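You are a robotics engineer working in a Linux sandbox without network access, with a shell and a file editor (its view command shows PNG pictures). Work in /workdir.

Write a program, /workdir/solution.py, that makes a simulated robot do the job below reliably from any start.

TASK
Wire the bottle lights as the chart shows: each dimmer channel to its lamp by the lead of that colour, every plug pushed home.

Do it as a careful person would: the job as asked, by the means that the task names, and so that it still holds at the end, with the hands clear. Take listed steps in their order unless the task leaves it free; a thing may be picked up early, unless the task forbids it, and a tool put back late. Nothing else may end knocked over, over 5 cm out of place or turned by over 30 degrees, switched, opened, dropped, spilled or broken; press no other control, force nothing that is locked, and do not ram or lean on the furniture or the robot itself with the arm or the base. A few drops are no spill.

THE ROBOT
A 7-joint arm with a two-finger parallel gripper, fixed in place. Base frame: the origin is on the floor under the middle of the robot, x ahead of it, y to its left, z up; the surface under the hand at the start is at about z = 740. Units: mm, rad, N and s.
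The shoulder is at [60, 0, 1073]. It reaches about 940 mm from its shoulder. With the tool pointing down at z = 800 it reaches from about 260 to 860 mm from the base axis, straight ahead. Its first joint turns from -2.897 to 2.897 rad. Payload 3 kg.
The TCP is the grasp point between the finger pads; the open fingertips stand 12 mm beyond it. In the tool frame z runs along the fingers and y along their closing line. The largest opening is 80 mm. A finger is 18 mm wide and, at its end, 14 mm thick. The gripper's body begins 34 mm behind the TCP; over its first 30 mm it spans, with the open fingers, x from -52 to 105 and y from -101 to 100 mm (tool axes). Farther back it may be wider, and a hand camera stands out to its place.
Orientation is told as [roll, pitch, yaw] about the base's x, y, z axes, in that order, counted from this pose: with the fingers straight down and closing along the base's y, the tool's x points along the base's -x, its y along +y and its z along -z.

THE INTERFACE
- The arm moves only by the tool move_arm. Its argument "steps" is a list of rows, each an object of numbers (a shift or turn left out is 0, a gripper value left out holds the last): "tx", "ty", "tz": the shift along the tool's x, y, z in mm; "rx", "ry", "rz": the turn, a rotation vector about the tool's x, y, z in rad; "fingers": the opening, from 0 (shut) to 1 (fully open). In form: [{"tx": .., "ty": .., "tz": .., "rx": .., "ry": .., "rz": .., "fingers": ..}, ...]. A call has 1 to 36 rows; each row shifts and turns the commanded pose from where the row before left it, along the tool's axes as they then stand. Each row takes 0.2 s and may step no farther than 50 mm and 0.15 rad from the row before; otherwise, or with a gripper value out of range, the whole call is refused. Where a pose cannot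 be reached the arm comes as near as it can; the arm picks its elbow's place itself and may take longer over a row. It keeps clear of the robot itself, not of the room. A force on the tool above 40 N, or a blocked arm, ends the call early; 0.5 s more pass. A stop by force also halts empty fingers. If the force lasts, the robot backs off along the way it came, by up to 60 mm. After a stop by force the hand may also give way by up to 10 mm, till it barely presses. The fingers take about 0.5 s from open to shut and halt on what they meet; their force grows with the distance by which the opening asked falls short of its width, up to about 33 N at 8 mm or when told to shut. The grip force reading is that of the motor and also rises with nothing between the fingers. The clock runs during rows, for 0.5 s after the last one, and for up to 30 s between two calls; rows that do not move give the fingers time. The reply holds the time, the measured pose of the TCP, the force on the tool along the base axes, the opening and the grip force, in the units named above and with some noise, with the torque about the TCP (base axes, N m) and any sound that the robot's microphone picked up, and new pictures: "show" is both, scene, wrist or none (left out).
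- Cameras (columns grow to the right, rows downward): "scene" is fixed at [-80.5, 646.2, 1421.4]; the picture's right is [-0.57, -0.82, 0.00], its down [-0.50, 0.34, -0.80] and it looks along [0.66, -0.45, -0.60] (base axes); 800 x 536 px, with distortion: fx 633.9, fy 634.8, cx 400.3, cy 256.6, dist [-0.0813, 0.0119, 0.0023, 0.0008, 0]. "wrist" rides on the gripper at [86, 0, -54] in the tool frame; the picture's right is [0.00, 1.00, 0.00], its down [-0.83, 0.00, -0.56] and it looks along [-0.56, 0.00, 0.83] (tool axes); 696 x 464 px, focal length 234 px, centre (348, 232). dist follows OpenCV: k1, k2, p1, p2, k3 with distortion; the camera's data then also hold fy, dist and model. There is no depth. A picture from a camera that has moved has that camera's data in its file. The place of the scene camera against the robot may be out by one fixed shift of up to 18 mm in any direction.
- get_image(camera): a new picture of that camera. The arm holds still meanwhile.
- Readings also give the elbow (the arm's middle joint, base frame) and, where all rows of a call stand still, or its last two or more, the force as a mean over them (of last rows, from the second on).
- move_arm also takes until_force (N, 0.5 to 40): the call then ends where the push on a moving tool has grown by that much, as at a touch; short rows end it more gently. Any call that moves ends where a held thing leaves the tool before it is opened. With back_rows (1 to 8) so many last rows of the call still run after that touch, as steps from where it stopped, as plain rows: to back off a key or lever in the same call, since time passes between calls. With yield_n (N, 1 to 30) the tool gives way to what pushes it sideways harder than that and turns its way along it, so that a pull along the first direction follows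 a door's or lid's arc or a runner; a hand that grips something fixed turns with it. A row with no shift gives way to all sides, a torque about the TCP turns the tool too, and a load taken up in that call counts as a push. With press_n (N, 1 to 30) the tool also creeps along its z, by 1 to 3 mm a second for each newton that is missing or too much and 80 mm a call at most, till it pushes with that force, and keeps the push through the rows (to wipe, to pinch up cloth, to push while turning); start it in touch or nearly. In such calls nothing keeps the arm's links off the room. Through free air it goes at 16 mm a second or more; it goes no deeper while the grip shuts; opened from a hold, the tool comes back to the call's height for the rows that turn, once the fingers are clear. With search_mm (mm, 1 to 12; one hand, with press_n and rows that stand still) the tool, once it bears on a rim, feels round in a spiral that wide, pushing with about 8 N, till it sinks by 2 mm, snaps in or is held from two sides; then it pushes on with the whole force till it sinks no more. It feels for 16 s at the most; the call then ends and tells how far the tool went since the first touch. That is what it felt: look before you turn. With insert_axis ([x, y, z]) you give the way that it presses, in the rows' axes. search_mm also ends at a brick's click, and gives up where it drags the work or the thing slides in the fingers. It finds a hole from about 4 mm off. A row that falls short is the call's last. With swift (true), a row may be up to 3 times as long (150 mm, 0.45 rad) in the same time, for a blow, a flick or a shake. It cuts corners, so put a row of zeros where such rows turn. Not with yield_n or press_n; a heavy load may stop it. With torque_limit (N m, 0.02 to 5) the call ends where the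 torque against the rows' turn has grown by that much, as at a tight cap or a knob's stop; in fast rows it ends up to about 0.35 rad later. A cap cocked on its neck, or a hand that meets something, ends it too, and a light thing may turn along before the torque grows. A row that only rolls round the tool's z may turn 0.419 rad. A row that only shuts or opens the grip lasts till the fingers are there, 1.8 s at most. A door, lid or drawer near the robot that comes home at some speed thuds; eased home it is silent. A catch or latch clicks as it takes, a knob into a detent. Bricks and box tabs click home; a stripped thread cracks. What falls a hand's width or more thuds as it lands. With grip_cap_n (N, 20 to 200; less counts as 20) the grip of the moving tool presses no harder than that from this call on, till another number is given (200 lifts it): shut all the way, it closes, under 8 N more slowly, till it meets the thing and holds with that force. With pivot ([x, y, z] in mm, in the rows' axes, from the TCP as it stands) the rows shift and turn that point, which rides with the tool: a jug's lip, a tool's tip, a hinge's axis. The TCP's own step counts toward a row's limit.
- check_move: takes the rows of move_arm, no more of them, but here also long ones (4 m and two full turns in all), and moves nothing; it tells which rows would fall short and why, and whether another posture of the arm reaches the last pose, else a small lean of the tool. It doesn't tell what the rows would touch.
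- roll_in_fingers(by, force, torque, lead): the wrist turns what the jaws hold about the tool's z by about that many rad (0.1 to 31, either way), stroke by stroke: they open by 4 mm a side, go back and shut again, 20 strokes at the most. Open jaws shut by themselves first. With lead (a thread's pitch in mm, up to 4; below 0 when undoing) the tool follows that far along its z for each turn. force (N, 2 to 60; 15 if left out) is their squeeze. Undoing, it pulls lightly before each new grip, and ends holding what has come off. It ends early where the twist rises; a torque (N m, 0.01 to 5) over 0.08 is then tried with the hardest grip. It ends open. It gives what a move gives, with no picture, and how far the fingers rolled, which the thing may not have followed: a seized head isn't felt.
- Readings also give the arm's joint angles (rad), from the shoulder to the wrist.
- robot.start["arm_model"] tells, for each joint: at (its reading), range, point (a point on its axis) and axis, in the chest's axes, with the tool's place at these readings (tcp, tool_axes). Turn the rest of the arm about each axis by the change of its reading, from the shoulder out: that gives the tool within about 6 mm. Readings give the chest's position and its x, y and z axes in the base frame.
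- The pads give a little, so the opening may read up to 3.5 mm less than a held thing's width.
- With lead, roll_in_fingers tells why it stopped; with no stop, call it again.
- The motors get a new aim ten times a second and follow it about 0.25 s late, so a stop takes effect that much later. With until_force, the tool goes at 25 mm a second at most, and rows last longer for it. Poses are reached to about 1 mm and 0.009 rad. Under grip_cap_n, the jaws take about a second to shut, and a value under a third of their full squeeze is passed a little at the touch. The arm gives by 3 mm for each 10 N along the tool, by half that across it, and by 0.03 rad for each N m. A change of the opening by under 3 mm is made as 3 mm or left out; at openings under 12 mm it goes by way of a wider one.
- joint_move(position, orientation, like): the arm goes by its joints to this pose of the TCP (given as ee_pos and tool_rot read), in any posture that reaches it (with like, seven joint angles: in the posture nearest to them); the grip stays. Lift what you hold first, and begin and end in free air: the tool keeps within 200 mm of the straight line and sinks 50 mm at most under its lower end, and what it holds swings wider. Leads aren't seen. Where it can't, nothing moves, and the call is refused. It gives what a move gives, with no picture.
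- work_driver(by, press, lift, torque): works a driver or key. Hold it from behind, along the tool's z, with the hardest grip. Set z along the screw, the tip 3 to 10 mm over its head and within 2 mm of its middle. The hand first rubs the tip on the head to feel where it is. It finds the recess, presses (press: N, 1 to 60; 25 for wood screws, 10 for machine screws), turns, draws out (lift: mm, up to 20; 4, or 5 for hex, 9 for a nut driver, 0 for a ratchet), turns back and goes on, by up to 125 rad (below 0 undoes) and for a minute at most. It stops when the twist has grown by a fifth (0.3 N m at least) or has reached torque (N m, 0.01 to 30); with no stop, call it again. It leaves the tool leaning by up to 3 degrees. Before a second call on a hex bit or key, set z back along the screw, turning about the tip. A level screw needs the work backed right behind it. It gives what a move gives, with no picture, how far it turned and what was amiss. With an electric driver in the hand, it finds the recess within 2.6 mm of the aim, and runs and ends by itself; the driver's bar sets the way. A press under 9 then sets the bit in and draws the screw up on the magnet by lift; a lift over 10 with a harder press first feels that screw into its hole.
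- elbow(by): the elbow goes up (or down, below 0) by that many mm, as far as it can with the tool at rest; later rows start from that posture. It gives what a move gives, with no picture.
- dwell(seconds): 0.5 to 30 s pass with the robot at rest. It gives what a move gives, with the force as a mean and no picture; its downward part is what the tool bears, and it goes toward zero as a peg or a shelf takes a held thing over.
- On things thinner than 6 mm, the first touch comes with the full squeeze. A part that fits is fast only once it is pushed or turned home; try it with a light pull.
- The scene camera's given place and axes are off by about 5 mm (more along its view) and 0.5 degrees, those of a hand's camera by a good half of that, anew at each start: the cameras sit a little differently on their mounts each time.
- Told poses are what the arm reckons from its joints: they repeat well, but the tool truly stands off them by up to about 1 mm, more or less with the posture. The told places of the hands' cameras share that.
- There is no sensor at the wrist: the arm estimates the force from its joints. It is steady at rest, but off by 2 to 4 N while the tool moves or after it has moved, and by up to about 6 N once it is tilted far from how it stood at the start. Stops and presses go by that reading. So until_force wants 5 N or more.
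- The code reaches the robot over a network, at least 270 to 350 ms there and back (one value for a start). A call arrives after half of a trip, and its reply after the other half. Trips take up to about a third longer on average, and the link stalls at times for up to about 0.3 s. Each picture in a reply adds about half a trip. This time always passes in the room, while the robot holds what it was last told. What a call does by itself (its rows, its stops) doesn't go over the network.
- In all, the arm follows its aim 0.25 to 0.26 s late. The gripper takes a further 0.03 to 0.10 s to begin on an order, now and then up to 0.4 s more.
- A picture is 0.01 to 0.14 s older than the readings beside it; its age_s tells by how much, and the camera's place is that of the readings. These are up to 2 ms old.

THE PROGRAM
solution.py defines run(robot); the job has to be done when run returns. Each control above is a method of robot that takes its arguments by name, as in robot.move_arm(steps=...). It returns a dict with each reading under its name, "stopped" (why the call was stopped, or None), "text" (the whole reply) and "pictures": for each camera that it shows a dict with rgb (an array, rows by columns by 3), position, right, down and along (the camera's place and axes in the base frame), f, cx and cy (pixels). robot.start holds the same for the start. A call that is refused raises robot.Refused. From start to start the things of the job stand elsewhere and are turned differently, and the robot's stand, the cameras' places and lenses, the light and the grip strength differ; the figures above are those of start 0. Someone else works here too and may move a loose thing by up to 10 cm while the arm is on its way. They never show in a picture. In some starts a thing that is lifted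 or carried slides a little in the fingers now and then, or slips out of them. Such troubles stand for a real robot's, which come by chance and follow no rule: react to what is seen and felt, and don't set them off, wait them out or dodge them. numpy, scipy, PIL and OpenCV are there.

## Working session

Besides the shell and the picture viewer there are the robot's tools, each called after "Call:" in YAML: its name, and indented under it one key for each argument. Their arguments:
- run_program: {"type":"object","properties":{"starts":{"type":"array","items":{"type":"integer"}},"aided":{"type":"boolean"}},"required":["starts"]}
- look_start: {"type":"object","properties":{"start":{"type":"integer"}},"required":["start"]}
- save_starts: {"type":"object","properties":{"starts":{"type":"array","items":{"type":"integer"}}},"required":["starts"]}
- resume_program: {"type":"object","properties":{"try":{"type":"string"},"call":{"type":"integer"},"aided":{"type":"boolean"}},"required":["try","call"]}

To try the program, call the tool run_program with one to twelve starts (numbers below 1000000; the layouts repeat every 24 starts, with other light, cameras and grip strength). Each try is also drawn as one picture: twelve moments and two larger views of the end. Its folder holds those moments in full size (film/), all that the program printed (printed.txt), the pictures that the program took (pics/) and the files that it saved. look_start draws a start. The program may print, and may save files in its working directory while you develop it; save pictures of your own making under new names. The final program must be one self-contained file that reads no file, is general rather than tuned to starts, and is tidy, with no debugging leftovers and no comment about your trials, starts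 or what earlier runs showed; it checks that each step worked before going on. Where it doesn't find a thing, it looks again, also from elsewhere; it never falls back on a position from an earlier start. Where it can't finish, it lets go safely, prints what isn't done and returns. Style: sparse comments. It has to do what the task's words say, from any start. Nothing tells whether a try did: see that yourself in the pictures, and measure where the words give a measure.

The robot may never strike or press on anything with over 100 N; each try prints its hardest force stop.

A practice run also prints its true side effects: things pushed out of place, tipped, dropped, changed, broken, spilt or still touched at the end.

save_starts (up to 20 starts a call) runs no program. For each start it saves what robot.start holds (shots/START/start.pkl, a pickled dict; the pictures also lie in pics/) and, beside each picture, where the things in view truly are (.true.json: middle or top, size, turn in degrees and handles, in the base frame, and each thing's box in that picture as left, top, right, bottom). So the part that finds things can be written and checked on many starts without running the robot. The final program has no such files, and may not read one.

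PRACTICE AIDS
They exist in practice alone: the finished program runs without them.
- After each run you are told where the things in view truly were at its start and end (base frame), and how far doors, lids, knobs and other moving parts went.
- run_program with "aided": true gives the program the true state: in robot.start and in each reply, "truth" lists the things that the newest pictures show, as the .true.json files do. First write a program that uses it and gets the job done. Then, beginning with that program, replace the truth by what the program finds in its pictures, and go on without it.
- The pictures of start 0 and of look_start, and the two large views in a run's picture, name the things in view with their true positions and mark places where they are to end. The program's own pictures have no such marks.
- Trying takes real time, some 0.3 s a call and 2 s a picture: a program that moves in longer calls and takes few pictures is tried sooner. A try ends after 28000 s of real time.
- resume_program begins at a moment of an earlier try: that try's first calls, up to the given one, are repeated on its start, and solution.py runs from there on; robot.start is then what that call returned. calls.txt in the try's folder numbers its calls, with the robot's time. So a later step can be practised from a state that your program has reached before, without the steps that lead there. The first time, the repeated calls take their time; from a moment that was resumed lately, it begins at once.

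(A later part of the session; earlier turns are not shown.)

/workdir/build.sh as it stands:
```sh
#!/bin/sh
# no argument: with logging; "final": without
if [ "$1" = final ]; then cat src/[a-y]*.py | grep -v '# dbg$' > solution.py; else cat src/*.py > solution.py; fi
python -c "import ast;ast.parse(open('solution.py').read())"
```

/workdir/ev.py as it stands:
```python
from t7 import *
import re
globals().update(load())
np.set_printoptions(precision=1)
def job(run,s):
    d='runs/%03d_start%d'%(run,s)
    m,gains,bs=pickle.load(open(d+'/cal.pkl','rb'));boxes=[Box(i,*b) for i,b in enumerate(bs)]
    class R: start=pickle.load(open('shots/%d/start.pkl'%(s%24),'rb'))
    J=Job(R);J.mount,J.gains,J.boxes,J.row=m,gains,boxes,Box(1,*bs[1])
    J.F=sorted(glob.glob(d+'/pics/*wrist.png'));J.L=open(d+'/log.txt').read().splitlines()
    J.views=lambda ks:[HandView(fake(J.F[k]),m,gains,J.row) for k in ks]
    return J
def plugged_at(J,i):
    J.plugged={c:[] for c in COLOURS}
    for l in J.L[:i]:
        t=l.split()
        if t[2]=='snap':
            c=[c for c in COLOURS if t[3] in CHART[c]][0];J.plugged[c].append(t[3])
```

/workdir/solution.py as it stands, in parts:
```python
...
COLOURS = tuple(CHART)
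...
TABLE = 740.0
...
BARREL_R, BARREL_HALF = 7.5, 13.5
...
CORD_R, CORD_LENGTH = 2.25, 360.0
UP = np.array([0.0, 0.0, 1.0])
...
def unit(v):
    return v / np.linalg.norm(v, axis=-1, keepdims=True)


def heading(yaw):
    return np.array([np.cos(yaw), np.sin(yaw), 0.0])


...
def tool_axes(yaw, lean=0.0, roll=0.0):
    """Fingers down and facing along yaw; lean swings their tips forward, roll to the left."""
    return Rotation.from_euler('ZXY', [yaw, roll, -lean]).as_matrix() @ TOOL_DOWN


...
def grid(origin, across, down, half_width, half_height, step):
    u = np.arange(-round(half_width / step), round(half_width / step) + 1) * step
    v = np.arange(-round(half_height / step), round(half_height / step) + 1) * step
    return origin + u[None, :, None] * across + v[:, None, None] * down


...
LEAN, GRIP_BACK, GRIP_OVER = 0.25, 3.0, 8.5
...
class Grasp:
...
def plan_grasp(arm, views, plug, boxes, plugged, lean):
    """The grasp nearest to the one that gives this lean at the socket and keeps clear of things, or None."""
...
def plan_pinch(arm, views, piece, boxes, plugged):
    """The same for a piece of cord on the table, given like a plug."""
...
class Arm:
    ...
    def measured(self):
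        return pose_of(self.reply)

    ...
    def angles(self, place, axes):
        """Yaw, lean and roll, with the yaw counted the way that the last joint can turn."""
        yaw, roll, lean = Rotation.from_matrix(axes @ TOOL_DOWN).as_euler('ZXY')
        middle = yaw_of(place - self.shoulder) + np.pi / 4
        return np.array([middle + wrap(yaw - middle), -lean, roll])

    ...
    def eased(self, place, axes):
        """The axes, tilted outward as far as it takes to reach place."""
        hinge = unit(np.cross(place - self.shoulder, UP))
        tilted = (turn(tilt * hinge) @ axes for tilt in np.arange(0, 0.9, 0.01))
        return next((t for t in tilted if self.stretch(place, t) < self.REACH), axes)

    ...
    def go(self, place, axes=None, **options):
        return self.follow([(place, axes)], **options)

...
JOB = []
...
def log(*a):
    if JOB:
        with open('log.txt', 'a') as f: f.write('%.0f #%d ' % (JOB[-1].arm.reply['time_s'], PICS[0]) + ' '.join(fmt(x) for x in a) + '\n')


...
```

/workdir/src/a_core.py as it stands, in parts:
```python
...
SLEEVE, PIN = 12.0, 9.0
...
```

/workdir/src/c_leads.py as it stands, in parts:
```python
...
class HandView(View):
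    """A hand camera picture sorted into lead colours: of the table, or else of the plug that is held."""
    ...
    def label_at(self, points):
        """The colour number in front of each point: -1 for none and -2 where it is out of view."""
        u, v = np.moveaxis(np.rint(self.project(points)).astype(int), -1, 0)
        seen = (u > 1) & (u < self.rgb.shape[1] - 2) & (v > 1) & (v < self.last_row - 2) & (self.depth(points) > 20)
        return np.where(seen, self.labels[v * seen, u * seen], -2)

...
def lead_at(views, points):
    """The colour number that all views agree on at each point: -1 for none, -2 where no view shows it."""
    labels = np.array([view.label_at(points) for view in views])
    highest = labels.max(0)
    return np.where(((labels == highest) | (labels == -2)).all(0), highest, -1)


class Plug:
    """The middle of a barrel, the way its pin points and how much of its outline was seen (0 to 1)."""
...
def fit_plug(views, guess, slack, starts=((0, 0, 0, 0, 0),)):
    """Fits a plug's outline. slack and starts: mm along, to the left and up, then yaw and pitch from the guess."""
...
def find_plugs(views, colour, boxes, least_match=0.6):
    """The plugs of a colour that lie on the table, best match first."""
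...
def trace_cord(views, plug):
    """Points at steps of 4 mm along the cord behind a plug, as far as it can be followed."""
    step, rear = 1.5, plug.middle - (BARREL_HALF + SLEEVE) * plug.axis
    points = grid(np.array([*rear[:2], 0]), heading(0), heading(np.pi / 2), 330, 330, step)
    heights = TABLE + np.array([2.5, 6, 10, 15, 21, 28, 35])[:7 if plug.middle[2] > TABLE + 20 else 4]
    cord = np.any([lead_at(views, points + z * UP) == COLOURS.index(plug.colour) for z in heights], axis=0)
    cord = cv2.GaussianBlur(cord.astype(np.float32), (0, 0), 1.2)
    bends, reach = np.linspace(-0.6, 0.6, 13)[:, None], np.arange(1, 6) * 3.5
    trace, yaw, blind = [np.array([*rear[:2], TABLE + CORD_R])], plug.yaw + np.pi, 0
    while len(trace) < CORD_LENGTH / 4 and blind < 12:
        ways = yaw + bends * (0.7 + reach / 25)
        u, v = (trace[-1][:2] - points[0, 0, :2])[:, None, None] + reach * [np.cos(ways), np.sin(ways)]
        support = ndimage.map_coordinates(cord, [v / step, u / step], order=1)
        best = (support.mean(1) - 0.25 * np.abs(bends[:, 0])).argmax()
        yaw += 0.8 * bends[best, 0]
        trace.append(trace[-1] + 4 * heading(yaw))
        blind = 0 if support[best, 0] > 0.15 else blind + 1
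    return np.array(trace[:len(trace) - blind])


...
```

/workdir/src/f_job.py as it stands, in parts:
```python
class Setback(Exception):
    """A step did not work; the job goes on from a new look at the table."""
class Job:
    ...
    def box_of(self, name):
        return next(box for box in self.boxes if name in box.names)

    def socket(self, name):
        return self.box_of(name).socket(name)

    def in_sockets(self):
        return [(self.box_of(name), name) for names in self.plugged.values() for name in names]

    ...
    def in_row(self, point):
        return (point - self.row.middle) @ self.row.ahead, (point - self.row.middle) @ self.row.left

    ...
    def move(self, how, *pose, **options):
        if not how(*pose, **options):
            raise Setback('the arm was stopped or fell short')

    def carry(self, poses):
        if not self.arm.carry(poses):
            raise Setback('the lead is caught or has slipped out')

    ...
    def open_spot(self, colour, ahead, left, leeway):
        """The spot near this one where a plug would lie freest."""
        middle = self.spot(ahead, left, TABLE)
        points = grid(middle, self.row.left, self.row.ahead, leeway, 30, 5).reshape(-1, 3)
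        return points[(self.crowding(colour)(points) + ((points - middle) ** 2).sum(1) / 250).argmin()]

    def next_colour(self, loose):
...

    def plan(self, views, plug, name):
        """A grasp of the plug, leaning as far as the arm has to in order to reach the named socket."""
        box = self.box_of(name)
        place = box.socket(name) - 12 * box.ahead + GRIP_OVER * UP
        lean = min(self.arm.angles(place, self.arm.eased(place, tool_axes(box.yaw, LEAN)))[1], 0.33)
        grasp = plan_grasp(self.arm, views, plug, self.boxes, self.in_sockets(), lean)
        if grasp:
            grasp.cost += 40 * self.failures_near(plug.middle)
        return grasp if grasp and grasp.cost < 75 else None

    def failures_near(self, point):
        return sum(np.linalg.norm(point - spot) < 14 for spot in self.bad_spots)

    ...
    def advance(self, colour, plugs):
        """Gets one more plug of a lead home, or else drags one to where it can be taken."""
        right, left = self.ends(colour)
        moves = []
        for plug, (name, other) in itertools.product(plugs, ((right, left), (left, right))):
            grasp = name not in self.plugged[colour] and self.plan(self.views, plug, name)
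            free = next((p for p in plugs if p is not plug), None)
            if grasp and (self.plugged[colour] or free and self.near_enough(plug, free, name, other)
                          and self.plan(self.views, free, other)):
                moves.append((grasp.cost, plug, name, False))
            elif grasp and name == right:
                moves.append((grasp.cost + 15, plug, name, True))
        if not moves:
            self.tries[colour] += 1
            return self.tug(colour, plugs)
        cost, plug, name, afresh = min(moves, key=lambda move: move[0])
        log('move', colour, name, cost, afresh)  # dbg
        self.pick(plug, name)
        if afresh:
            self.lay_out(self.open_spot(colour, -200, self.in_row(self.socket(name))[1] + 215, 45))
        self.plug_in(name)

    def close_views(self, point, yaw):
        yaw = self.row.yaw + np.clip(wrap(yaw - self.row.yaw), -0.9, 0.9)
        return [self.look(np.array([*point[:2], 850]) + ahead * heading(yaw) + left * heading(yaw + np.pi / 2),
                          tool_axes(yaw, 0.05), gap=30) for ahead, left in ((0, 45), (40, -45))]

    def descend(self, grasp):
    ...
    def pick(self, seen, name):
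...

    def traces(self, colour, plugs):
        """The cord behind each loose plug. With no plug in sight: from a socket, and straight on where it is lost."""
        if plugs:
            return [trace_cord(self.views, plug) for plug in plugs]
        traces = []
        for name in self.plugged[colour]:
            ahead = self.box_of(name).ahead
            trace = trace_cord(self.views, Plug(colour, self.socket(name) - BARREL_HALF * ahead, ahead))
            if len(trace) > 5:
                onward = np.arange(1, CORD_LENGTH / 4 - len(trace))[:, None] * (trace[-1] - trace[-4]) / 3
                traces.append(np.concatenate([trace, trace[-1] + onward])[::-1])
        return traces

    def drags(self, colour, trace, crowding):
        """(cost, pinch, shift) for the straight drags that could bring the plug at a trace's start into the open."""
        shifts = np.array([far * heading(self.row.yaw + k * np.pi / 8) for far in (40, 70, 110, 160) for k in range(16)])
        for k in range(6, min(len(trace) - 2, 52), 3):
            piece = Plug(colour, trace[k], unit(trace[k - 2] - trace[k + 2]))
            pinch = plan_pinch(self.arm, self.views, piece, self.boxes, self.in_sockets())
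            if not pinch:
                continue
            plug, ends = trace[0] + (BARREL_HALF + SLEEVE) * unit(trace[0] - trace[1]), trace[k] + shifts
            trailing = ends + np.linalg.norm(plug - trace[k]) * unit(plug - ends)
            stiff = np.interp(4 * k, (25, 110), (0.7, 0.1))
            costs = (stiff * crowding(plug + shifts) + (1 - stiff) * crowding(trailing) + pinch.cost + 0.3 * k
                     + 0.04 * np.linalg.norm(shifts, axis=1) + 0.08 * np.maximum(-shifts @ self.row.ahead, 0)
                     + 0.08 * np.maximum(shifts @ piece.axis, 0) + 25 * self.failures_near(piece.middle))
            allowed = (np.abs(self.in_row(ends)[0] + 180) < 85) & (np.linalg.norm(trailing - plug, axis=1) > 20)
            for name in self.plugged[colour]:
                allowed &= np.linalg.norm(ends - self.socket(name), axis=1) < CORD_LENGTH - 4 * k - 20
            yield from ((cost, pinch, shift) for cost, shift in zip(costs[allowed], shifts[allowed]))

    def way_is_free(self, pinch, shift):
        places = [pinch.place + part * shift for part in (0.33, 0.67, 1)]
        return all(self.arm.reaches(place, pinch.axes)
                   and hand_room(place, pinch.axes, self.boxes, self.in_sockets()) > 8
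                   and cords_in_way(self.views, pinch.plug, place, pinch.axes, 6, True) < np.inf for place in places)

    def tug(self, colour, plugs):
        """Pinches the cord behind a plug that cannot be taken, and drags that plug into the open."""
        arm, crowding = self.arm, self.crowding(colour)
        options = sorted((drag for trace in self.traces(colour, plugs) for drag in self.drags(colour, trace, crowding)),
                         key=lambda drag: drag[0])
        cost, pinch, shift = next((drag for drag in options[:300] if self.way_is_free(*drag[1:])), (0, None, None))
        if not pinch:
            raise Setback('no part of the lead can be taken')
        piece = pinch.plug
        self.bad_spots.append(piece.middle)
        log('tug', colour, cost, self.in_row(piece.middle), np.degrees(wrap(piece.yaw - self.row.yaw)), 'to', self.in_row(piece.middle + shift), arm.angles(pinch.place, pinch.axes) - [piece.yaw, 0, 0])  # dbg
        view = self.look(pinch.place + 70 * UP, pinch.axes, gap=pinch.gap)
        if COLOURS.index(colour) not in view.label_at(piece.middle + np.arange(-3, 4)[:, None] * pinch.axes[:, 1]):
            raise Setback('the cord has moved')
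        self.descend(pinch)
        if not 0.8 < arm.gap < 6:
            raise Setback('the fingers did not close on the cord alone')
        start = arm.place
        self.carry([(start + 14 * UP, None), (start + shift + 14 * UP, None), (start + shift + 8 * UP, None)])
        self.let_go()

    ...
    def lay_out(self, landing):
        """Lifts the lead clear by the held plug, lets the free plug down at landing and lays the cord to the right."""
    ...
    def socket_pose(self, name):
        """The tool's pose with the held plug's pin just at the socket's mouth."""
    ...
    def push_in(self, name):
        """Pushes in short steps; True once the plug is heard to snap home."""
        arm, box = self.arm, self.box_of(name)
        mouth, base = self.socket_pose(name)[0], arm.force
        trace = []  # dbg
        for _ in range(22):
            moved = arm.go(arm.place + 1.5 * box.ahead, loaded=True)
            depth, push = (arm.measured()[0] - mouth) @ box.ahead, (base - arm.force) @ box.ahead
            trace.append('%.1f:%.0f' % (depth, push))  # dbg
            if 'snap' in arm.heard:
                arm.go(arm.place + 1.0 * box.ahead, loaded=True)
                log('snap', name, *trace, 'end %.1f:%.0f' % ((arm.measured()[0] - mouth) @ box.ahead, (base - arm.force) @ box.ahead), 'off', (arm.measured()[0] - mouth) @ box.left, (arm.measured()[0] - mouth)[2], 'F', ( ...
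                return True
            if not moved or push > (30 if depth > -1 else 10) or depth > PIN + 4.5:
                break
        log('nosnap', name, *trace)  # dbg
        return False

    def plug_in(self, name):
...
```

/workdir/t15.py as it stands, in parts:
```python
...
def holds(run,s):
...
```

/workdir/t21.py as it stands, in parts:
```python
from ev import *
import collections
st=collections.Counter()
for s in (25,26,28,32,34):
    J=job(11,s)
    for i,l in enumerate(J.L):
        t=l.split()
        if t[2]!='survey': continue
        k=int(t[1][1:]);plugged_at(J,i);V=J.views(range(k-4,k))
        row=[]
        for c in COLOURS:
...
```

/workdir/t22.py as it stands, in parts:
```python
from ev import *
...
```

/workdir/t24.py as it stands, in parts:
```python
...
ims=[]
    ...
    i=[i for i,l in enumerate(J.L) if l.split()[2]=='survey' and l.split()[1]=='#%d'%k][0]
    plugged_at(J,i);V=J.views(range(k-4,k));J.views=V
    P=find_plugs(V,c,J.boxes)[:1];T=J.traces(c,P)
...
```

View /workdir/tmp/m.png

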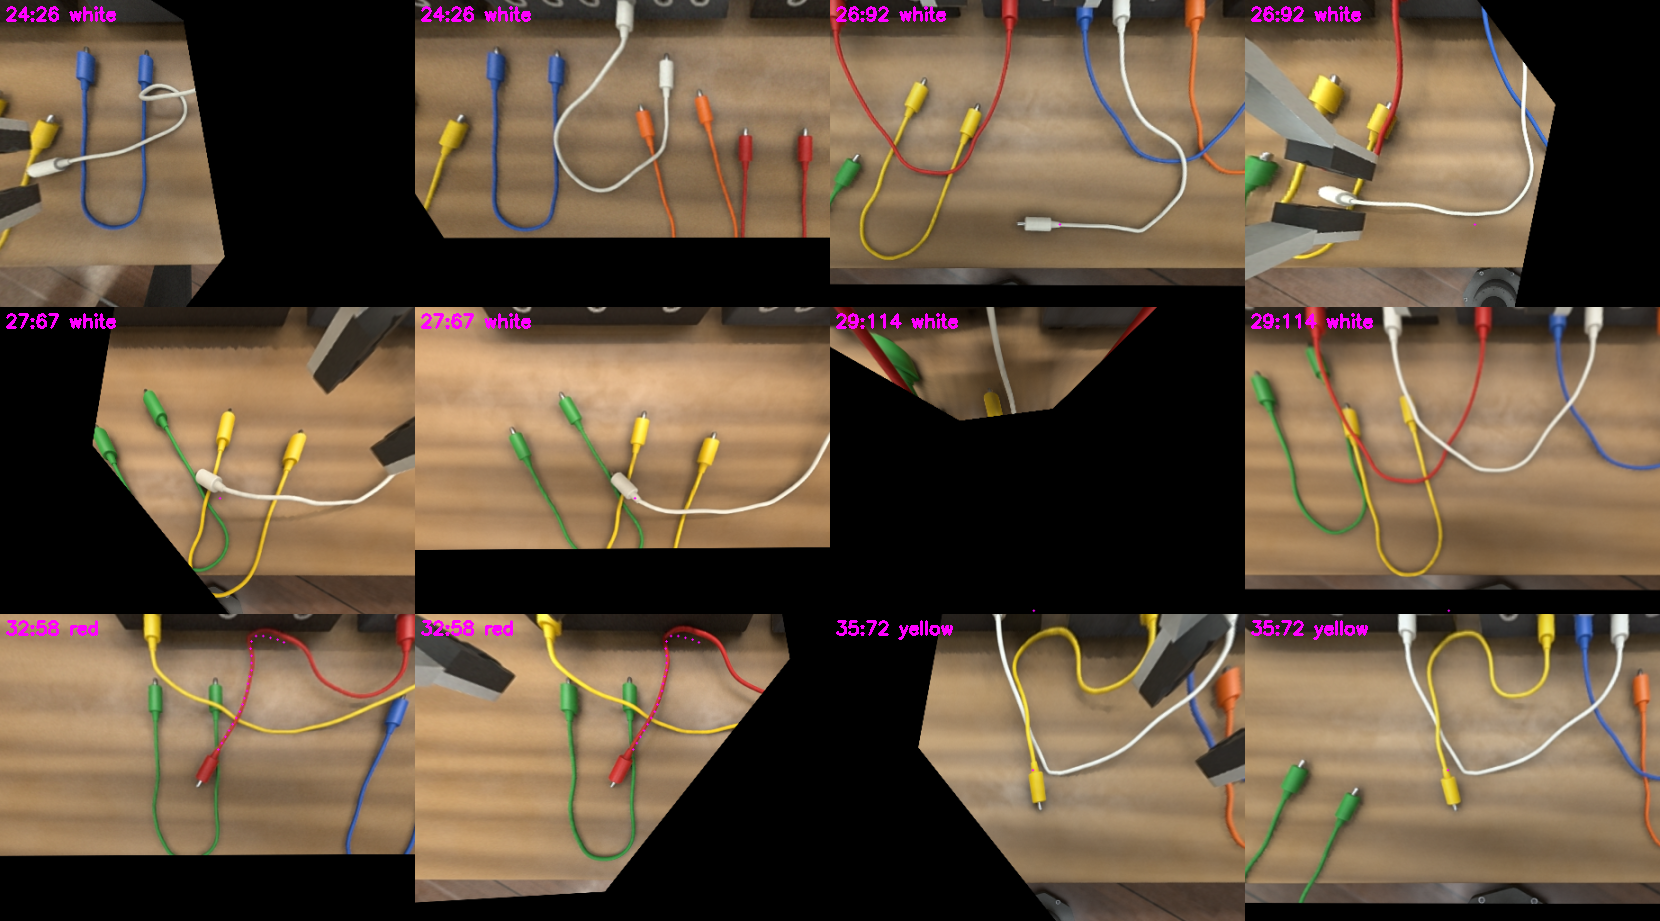

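```bash
cd /workdir && sed -i 's/range(k-4,k)/range(k-3,k+1)/' t21.py t22.py t23.py t24.py && python - <<'EOF'
p='src/f_job.py';s=open(p).read()
s=s.replace("""+ 0.04 * np.linalg.norm(shifts, axis=1) + 0.08 * np.maximum(-shifts @ self.row.ahead, 0)
""","""+ 0.07 * np.linalg.norm(shifts, axis=1) + 0.04 * np.maximum(-shifts @ self.row.ahead, 0)
""")
open(p,'w').write(s)
EOF
sh build.sh; python t21.py & python t23.py; wait
```

```text
(False, 'col', np.int64(0)) 527
(False, 'rings', 1) 116
(False, 'rings', 2) 209
(False, 'rings', 3) 147
(False, 'rings', 4) 55
(True, 'col', np.int64(1)) 154
(True, 'col', np.int64(2)) 291
(True, 'rings', 0) 445
24 first orange 1.6
24 21 white 1 [array([-165.,  175.])] [True] 135 ('15', array([-153.,  127.]), array([-153.,  -33.])) 0.3s
24 26 white 1 [] [] 0 None 0.3s
25 first red 2.5
25 41 red 1 [array([-180.,  351.])] [True] 73 ('29', array([-196.,  227.]), array([-196.,  187.])) 0.3s
25 76 blue 0 [array([-50.,  31.]), array([-58.,  97.])] [True, True, False, False] 1043 ('15', array([-119.,   91.]), array([-197.,   13.])) 0.9s
26 first blue 1.7
26 87 white 1 [array([-199.,  179.])] [True] 279 ('8', array([-209.,  131.]), array([-209.,   61.])) 0.4s
26 92 white 1 [array([-228.,   61.])] [True] 269 ('6', array([-230.,   12.]), array([-230.,  -28.])) 0.4s
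27 first yellow 1.6
27 67 white 1 [array([-177.,  230.])] [True] 0 None 0.3s
27 71 white 1 [array([-177.,  230.])] [True] 0 None 0.3s
28 first yellow 1.6
28 101 white 1 [array([-167.,  176.])] [False] 313 ('10', array([-180.,  128.]), array([-206.,   63.])) 0.4s
29 first red 1.4
29 93 white 1 [array([-171.,  203.])] [True] 272 ('16', array([-192.,  121.]), array([-192.,   11.])) 0.4s
29 114 white 1 [array([-292.,  125.])] [True] 0 None 0.3s
30 first orange 1.4
30 77 blue 0 [array([-68.,  35.])] [True, True] 501 ('11', array([-118.,   37.]), array([-182.,   64.])) 0.4s
30 112 white 1 [array([-164.,  201.])] [False] 295 ('13', array([-175.,  152.]), array([-217.,   51.])) 0.4s
31 first blue 1.4
31 71 blue 0 [array([-58.,  48.]), array([-58., 113.])] [False, False, False, False] 1040 ('14', array([-108.,   47.]), array([-178.,   47.])) 0.7s
31 106 white 1 [array([-169.,  199.])] [False] 292 ('12', array([-178.,  150.]), array([-227.,  101.])) 0.4s
32 first red 1.6
32 47 red 1 [array([-167.,  344.])] [True] 21 ('47', array([-83., 238.]), array([-111.,  266.])) 0.3s
32 58 red 1 [array([-152.,  286.])] [True] 0 None 0.3s
33 first red 1.6
33 41 orange 1 [array([-162.,  -80.])] [True] 262 ('6', array([-155., -128.]), array([-155., -168.])) 0.4s
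33 82 orange 1 [array([-115., -211.])] [True] 240 ('7', array([-160., -191.]), array([-176., -154.])) 0.3s
34 first blue 1.2
34 77 blue 0 [array([-51.,  29.]), array([-58.,  94.])] [True, True, False, False] 1043 ('14', array([-107.,   89.]), array([-185.,   11.])) 0.7s
34 112 white 1 [array([-167.,  191.])] [False] 298 ('11', array([-179.,  143.]), array([-179.,   33.])) 0.4s
35 first blue 1.4
35 41 white 1 [array([-130.,  200.])] [True] 274 ('22', array([-199.,   72.]), array([-199.,  -88.])) 0.4s
35 72 yellow 1 [array([-177.,  150.])] [True] 0 None 0.3s
```

View /workdir/tmp/m.png

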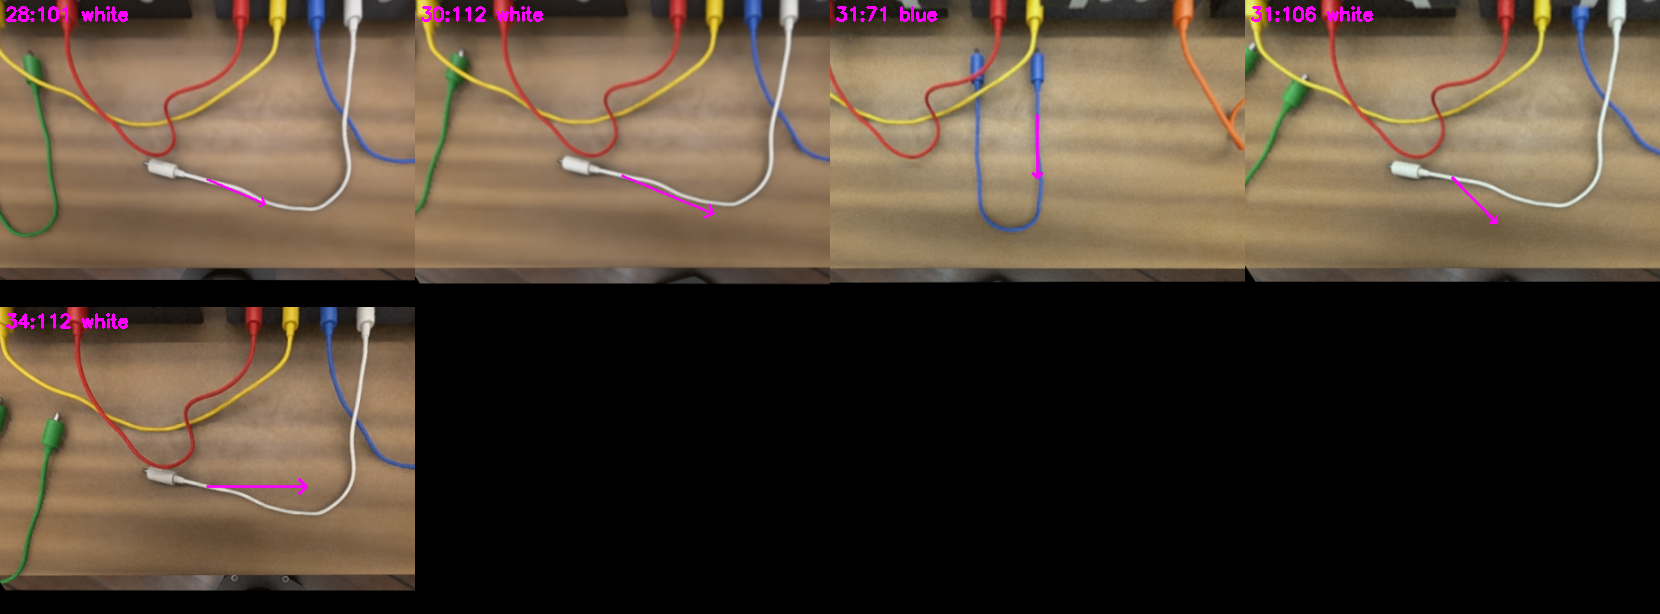

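```bash
cd /workdir && python - <<'EOF'
p='src/f_job.py';s=open(p).read()
a=s.index("    def traces(self, colour, plugs):");b=s.index("    def drags(self")
s=s[:a]+'''    def unplug(self, colour):
        """Takes a lead's seated plug out again."""
        arm, (name,) = self.arm, self.plugged[colour]
        box = self.box_of(name)
        plug = Plug(colour, box.socket(name) - BARREL_HALF * box.ahead, box.ahead)
        place, axes = plug.middle - GRIP_BACK * box.ahead + (GRIP_OVER - 1) * UP, tool_axes(box.yaw, self.lean_at(name))
        self.move(arm.travel, place + 70 * UP, axes, gap=22)
        self.descend(Grasp(plug, place, axes, 22, 0))
        if not 12 < arm.gap < 15.8:
            raise Setback('the fingers did not close on the plug alone')
        (place, axes), base = arm.measured(), arm.force
        for _ in range(7):  # dbg
            arm.go(arm.place - 3 * box.ahead, step=1.5, loaded=True); log('pull', (place - arm.measured()[0]) @ box.ahead, (arm.force - base) @ box.ahead)  # dbg
        if not arm.go(place - 22 * box.ahead, step=1.5, loaded=True) or (arm.force - base) @ box.ahead > 6:
            arm.go(place, step=1.5, loaded=True)
            raise Setback('the plug does not come out')
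        self.plugged[colour].clear()
        self.held = Plug(colour, (plug.middle - place) @ axes * [1, 0, 1], plug.axis @ axes)
        self.carry([(arm.place + 50 * UP, None)])

'''+s[b:]

a=s.index("    def plan(self, views, plug, name):");b=s.index("        if grasp:\n            grasp.cost += 40")
s=s[:a]+'''    def lean_at(self, name):
        """How far the fingers have to lean in order to reach a socket."""
        box = self.box_of(name)
        place = box.socket(name) - 12 * box.ahead + GRIP_OVER * UP
        return self.arm.angles(place, self.arm.eased(place, tool_axes(box.yaw, LEAN)))[1]

    def plan(self, views, plug, name):
        grasp = plan_grasp(self.arm, views, plug, self.boxes, self.in_sockets(), min(self.lean_at(name), 0.33))
'''+s[b:]

a=s.index("        if not moves:\n");b=s.index("    def close_views")
s=s[:a]+'''        if not JOB[1:] and self.plugged[colour]: JOB.append(self); moves = plugs = []  # dbg
        if moves:
            cost, plug, name, afresh = min(moves, key=lambda move: move[0])
            log('move', colour, name, cost, afresh)  # dbg
            self.pick(plug, name)
        else:
            self.tries[colour] += 1
            drag = self.plan_drag(colour, plugs)
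            if drag and (not self.plugged[colour] or self.tries[colour] % 3):
                return self.drag(*drag)
            if not self.plugged[colour]:
                raise Setback('no part of the lead can be taken')
            self.bad_spots += [plug.middle for plug in plugs]
            log('unplug', colour)  # dbg
            self.unplug(colour)
            name, afresh = right, True
        if afresh:
            self.lay_out(self.open_spot(colour, -200, self.in_row(self.socket(name))[1] + 215, 45))
        self.plug_in(name)

'''+s[b:]

a=s.index("    def tug(self");b=s.index("        self.bad_spots.append(piece.middle)")
s=s[:a]+'''    def plan_drag(self, colour, plugs):
        crowding = self.crowding(colour)
        drags = sorted((drag for plug in plugs for drag in self.drags(plug, crowding)), key=lambda drag: drag[0])
        return next(((pinch, shift) for cost, pinch, shift in drags[:300]
                     if (cost < 35 or not self.plugged[colour]) and self.way_is_free(pinch, shift)), None)

    def drag(self, pinch, shift):
        """Pinches the cord behind a plug that cannot be taken, and drags that plug into the open."""
        arm, piece = self.arm, pinch.plug
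'''+s[b:]
s=s.replace("log('tug', colour, cost, self.in_row","log('tug', piece.colour, pinch.cost, self.in_row")
s=s.replace("""        if COLOURS.index(colour) not in view.label_at(piece.middle + np.arange(-3, 4)[:, None] * pinch.axes[:, 1]):
""","""        across = piece.middle + np.arange(-3, 4)[:, None] * pinch.axes[:, 1]
        if COLOURS.index(piece.colour) not in view.label_at(across):
""")
a=s.index("    def drags(self");b=s.index("    def way_is_free")
s=s[:a]+'''    def drags(self, plug, crowding):
        """(cost, pinch, shift) for straight drags of the cord. The plug partly moves along, partly trails."""
        shifts = np.array([far * heading(k * np.pi / 8) for far in (40, 70, 110, 160) for k in range(16)])
        trace = trace_cord(self.views, plug)
        for k in range(6, min(len(trace) - 2, 52), 3):
            piece = Plug(plug.colour, trace[k], unit(trace[k - 2] - trace[k + 2]))
            pinch = plan_pinch(self.arm, self.views, piece, self.boxes, self.in_sockets())
            if not pinch:
                continue
            ends, stiff = piece.middle + shifts, np.interp(4 * k, (25, 110), (0.7, 0.1))
            trailing = ends + np.linalg.norm(plug.middle - piece.middle) * unit(plug.middle - ends)
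            costs = (stiff * crowding(plug.middle + shifts) + (1 - stiff) * crowding(trailing) + pinch.cost + 0.3 * k
                     + 0.07 * np.linalg.norm(shifts, axis=1) + 0.04 * np.maximum(-shifts @ self.row.ahead, 0)
                     + 0.08 * np.maximum(shifts @ piece.axis, 0) + 25 * self.failures_near(piece.middle))
            allowed = (np.abs(self.in_row(ends)[0] + 180) < 85) & (np.linalg.norm(trailing - plug.middle, axis=1) > 20)
            for name in self.plugged[plug.colour]:
                allowed &= np.linalg.norm(ends - self.socket(name), axis=1) < CORD_LENGTH - 4 * k - 20
            yield from ((cost, pinch, shift) for cost, shift in zip(costs[allowed], shifts[allowed]))

'''+s[b:]
s=s.replace("""        return points[(self.crowding(colour)(points) + ((points - middle) ** 2).sum(1) / 250).argmin()]
""","""        costs = self.crowding(colour)(points) + ((points - middle) ** 2).sum(1) / 250
        costs += sum(np.maximum(15 - 0.4 * np.linalg.norm(points - spot, axis=1), 0) for spot in self.bad_spots)
        return points[costs.argmin()]
""")
s=s.replace('"""Gets one more plug of a lead home, or else drags one to where it can be taken."""','"""Gets one more plug of a lead home. If none can be taken, drags one free or lays the lead out afresh."""')
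open(p,'w').write(s)
p='src/c_leads.py';s=open(p).read()
s=s.replace("""    heights = TABLE + np.array([2.5, 6, 10, 15, 21, 28, 35])[:7 if plug.middle[2] > TABLE + 20 else 4]
    cord = np.any([lead_at(views, points + z * UP) == COLOURS.index(plug.colour) for z in heights], axis=0)
""","""    cord = np.any([lead_at(views, points + z * UP) == COLOURS.index(plug.colour) for z in (2.5, 6, 10, 15)], axis=0)
""").replace("points = grid(np.array([*rear[:2], 0]), heading(0)","points = grid(np.array([*rear[:2], TABLE]), heading(0)")
open(p,'w').write(s)
EOF
sh build.sh; python -m pyflakes solution.py 2>/dev/null; cat > t25.py <<'EOF'
from ev import *
import t7,t15
R=[]
for s in range(24,36):
    for k,rep,m,gains,boxes,g,l in t15.holds(11,s):
        v=HandView(rep,m,gains,boxes[1],g)
        p=fit_plug([v],g,(1.5, 0.7, 3, 0.03, 0.3),[(a, 0, up, 0, pitch) for a in (0,-5,5) for up in (-4, 0, 4) for pitch in (-0.3, 0, 0.3)])
        q=fit_plug([v],g,(1.5, 0.7, 3, 0.03, 0.3),[(0, 0, up, 0, pitch) for up in (-4, 0, 4) for pitch in (-0.3, 0, 0.3)])
        tip=lambda p:p.middle+22.5*p.axis
        g2=Plug(g.colour,g.middle+5*g.axis*(1 if k%2 else -1),g.axis)
        r=fit_plug([v],g2,(1.5, 0.7, 3, 0.03, 0.3),[(a, 0, up, 0, pitch) for a in (0,-5,5) for up in (-4, 0, 4) for pitch in (-0.3, 0, 0.3)])
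        R.append([*(tip(p)-tip(q))[2:],(tip(r)-tip(q))[2],(tip(r)-tip(q))@g.axis*(1 if k%2 else -1)])
        if abs(R[-1][0])>.5: print(s,k,g.colour,R[-1],p.match,q.match)
np.set_printoptions(precision=2);print(np.mean(R,0),np.std(R,0),np.abs(R).max(0))
J=job(11,31);plugged_at(J,[i for i,l in enumerate(J.L) if '#106 survey' in l][0]);J.views=J.views(range(103,107))
print(J.plan_drag('white',find_plugs(J.views,'white',J.boxes)),J.in_row(J.open_spot('white',-200,197,45)))
EOF
python t25.py
```

```text
[-0.   -0.08  4.18] [0.01 0.55 0.11] [0.09 1.34 4.69]
(<Grasp object at 0x7f570c803380>, array([  42.1 , -101.63,    0.  ])) (np.float64(-210.00000000000006), np.float64(202.0))
```

```bash
cd /workdir && cat > snaps.py <<'EOF'
import glob,sys,numpy as np
for run in sys.argv[1:]:
  A=[]
  for f in sorted(glob.glob('runs/%03d_*/log.txt'%int(run))):
    R=[]
    for l in open(f):
        t=l.split()
        if t[2]=='snap':
            tr=np.array([x.split(':') for x in t[4:t.index('end')]],float)
            c=tr[tr[:,1]>=5,0]
            R.append([c[0] if len(c) else tr[-1,0],tr[-2,0],tr[-1,0],tr[:,1].max()])
    R=np.array(R);A+=list(R)
    print(f[5:16],len(R),'contact',R[:,0].min(),R[:,0].max(),'prev-contact max %.1f'%(R[:,1]-R[:,0]).max(),'snap',R[:,2].min(),R[:,2].max(),'force',R[:,3].min(),np.median(R[:,3]),R[:,3].max())
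EOF
python snaps.py 11
```

```text
011_start24 12 contact 2.2 7.1 prev-contact max 5.6 snap 8.8 11.4 force 9.0 12.5 16.0
011_start25 12 contact 2.0 5.6 prev-contact max 4.9 snap 6.9 10.6 force 10.0 11.5 15.0
011_start26 12 contact 0.4 3.6 prev-contact max 4.6 snap 6.2 9.2 force 8.0 10.0 13.0
011_start27 9 contact 1.9 4.4 prev-contact max 4.6 snap 7.5 9.3 force 8.0 9.0 13.0
011_start28 12 contact 0.8 4.7 prev-contact max 5.4 snap 6.5 10.4 force 8.0 11.0 14.0
011_start29 10 contact 1.9 4.7 prev-contact max 5.4 snap 7.7 9.4 force 8.0 9.5 20.0
011_start30 11 contact 2.0 3.6 prev-contact max 4.7 snap 7.2 9.0 force 9.0 10.0 13.0
011_start31 11 contact 1.4 3.5 prev-contact max 5.1 snap 7.0 8.8 force 9.0 12.0 12.0
011_start32 12 contact 0.5 3.9 prev-contact max 4.6 snap 4.7 9.0 force 8.0 10.0 13.0
011_start33 10 contact 0.5 3.9 prev-contact max 5.5 snap 6.6 8.2 force 9.0 10.0 13.0
011_start34 12 contact 1.0 7.0 prev-contact max 4.7 snap 6.4 11.7 force 8.0 10.5 13.0
011_start35 11 contact 1.2 3.6 prev-contact max 5.0 snap 6.9 9.3 force 8.0 10.0 14.0
```

```bash
cd /workdir && python - <<'EOF'
p='src/f_job.py';s=open(p).read()
s=s.replace("""        mouth, base = self.socket_pose(name)[0], arm.force
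        trace = []  # dbg
        for _ in range(22):""","""        mouth, base, limit = self.socket_pose(name)[0], arm.force, 2 * PIN
        trace = []  # dbg
        for _ in range(25):""")
s=s.replace("""            if not moved or push > (30 if depth > -1 else 10) or depth > PIN + 4.5:
                break
""","""            if push > 5:
                limit = min(limit, depth + PIN - 0.5)
            if not moved or push > 30 or depth > limit:
                break
""")
open(p,'w').write(s)
EOF
sh build.sh
```

```text
(no output)
```

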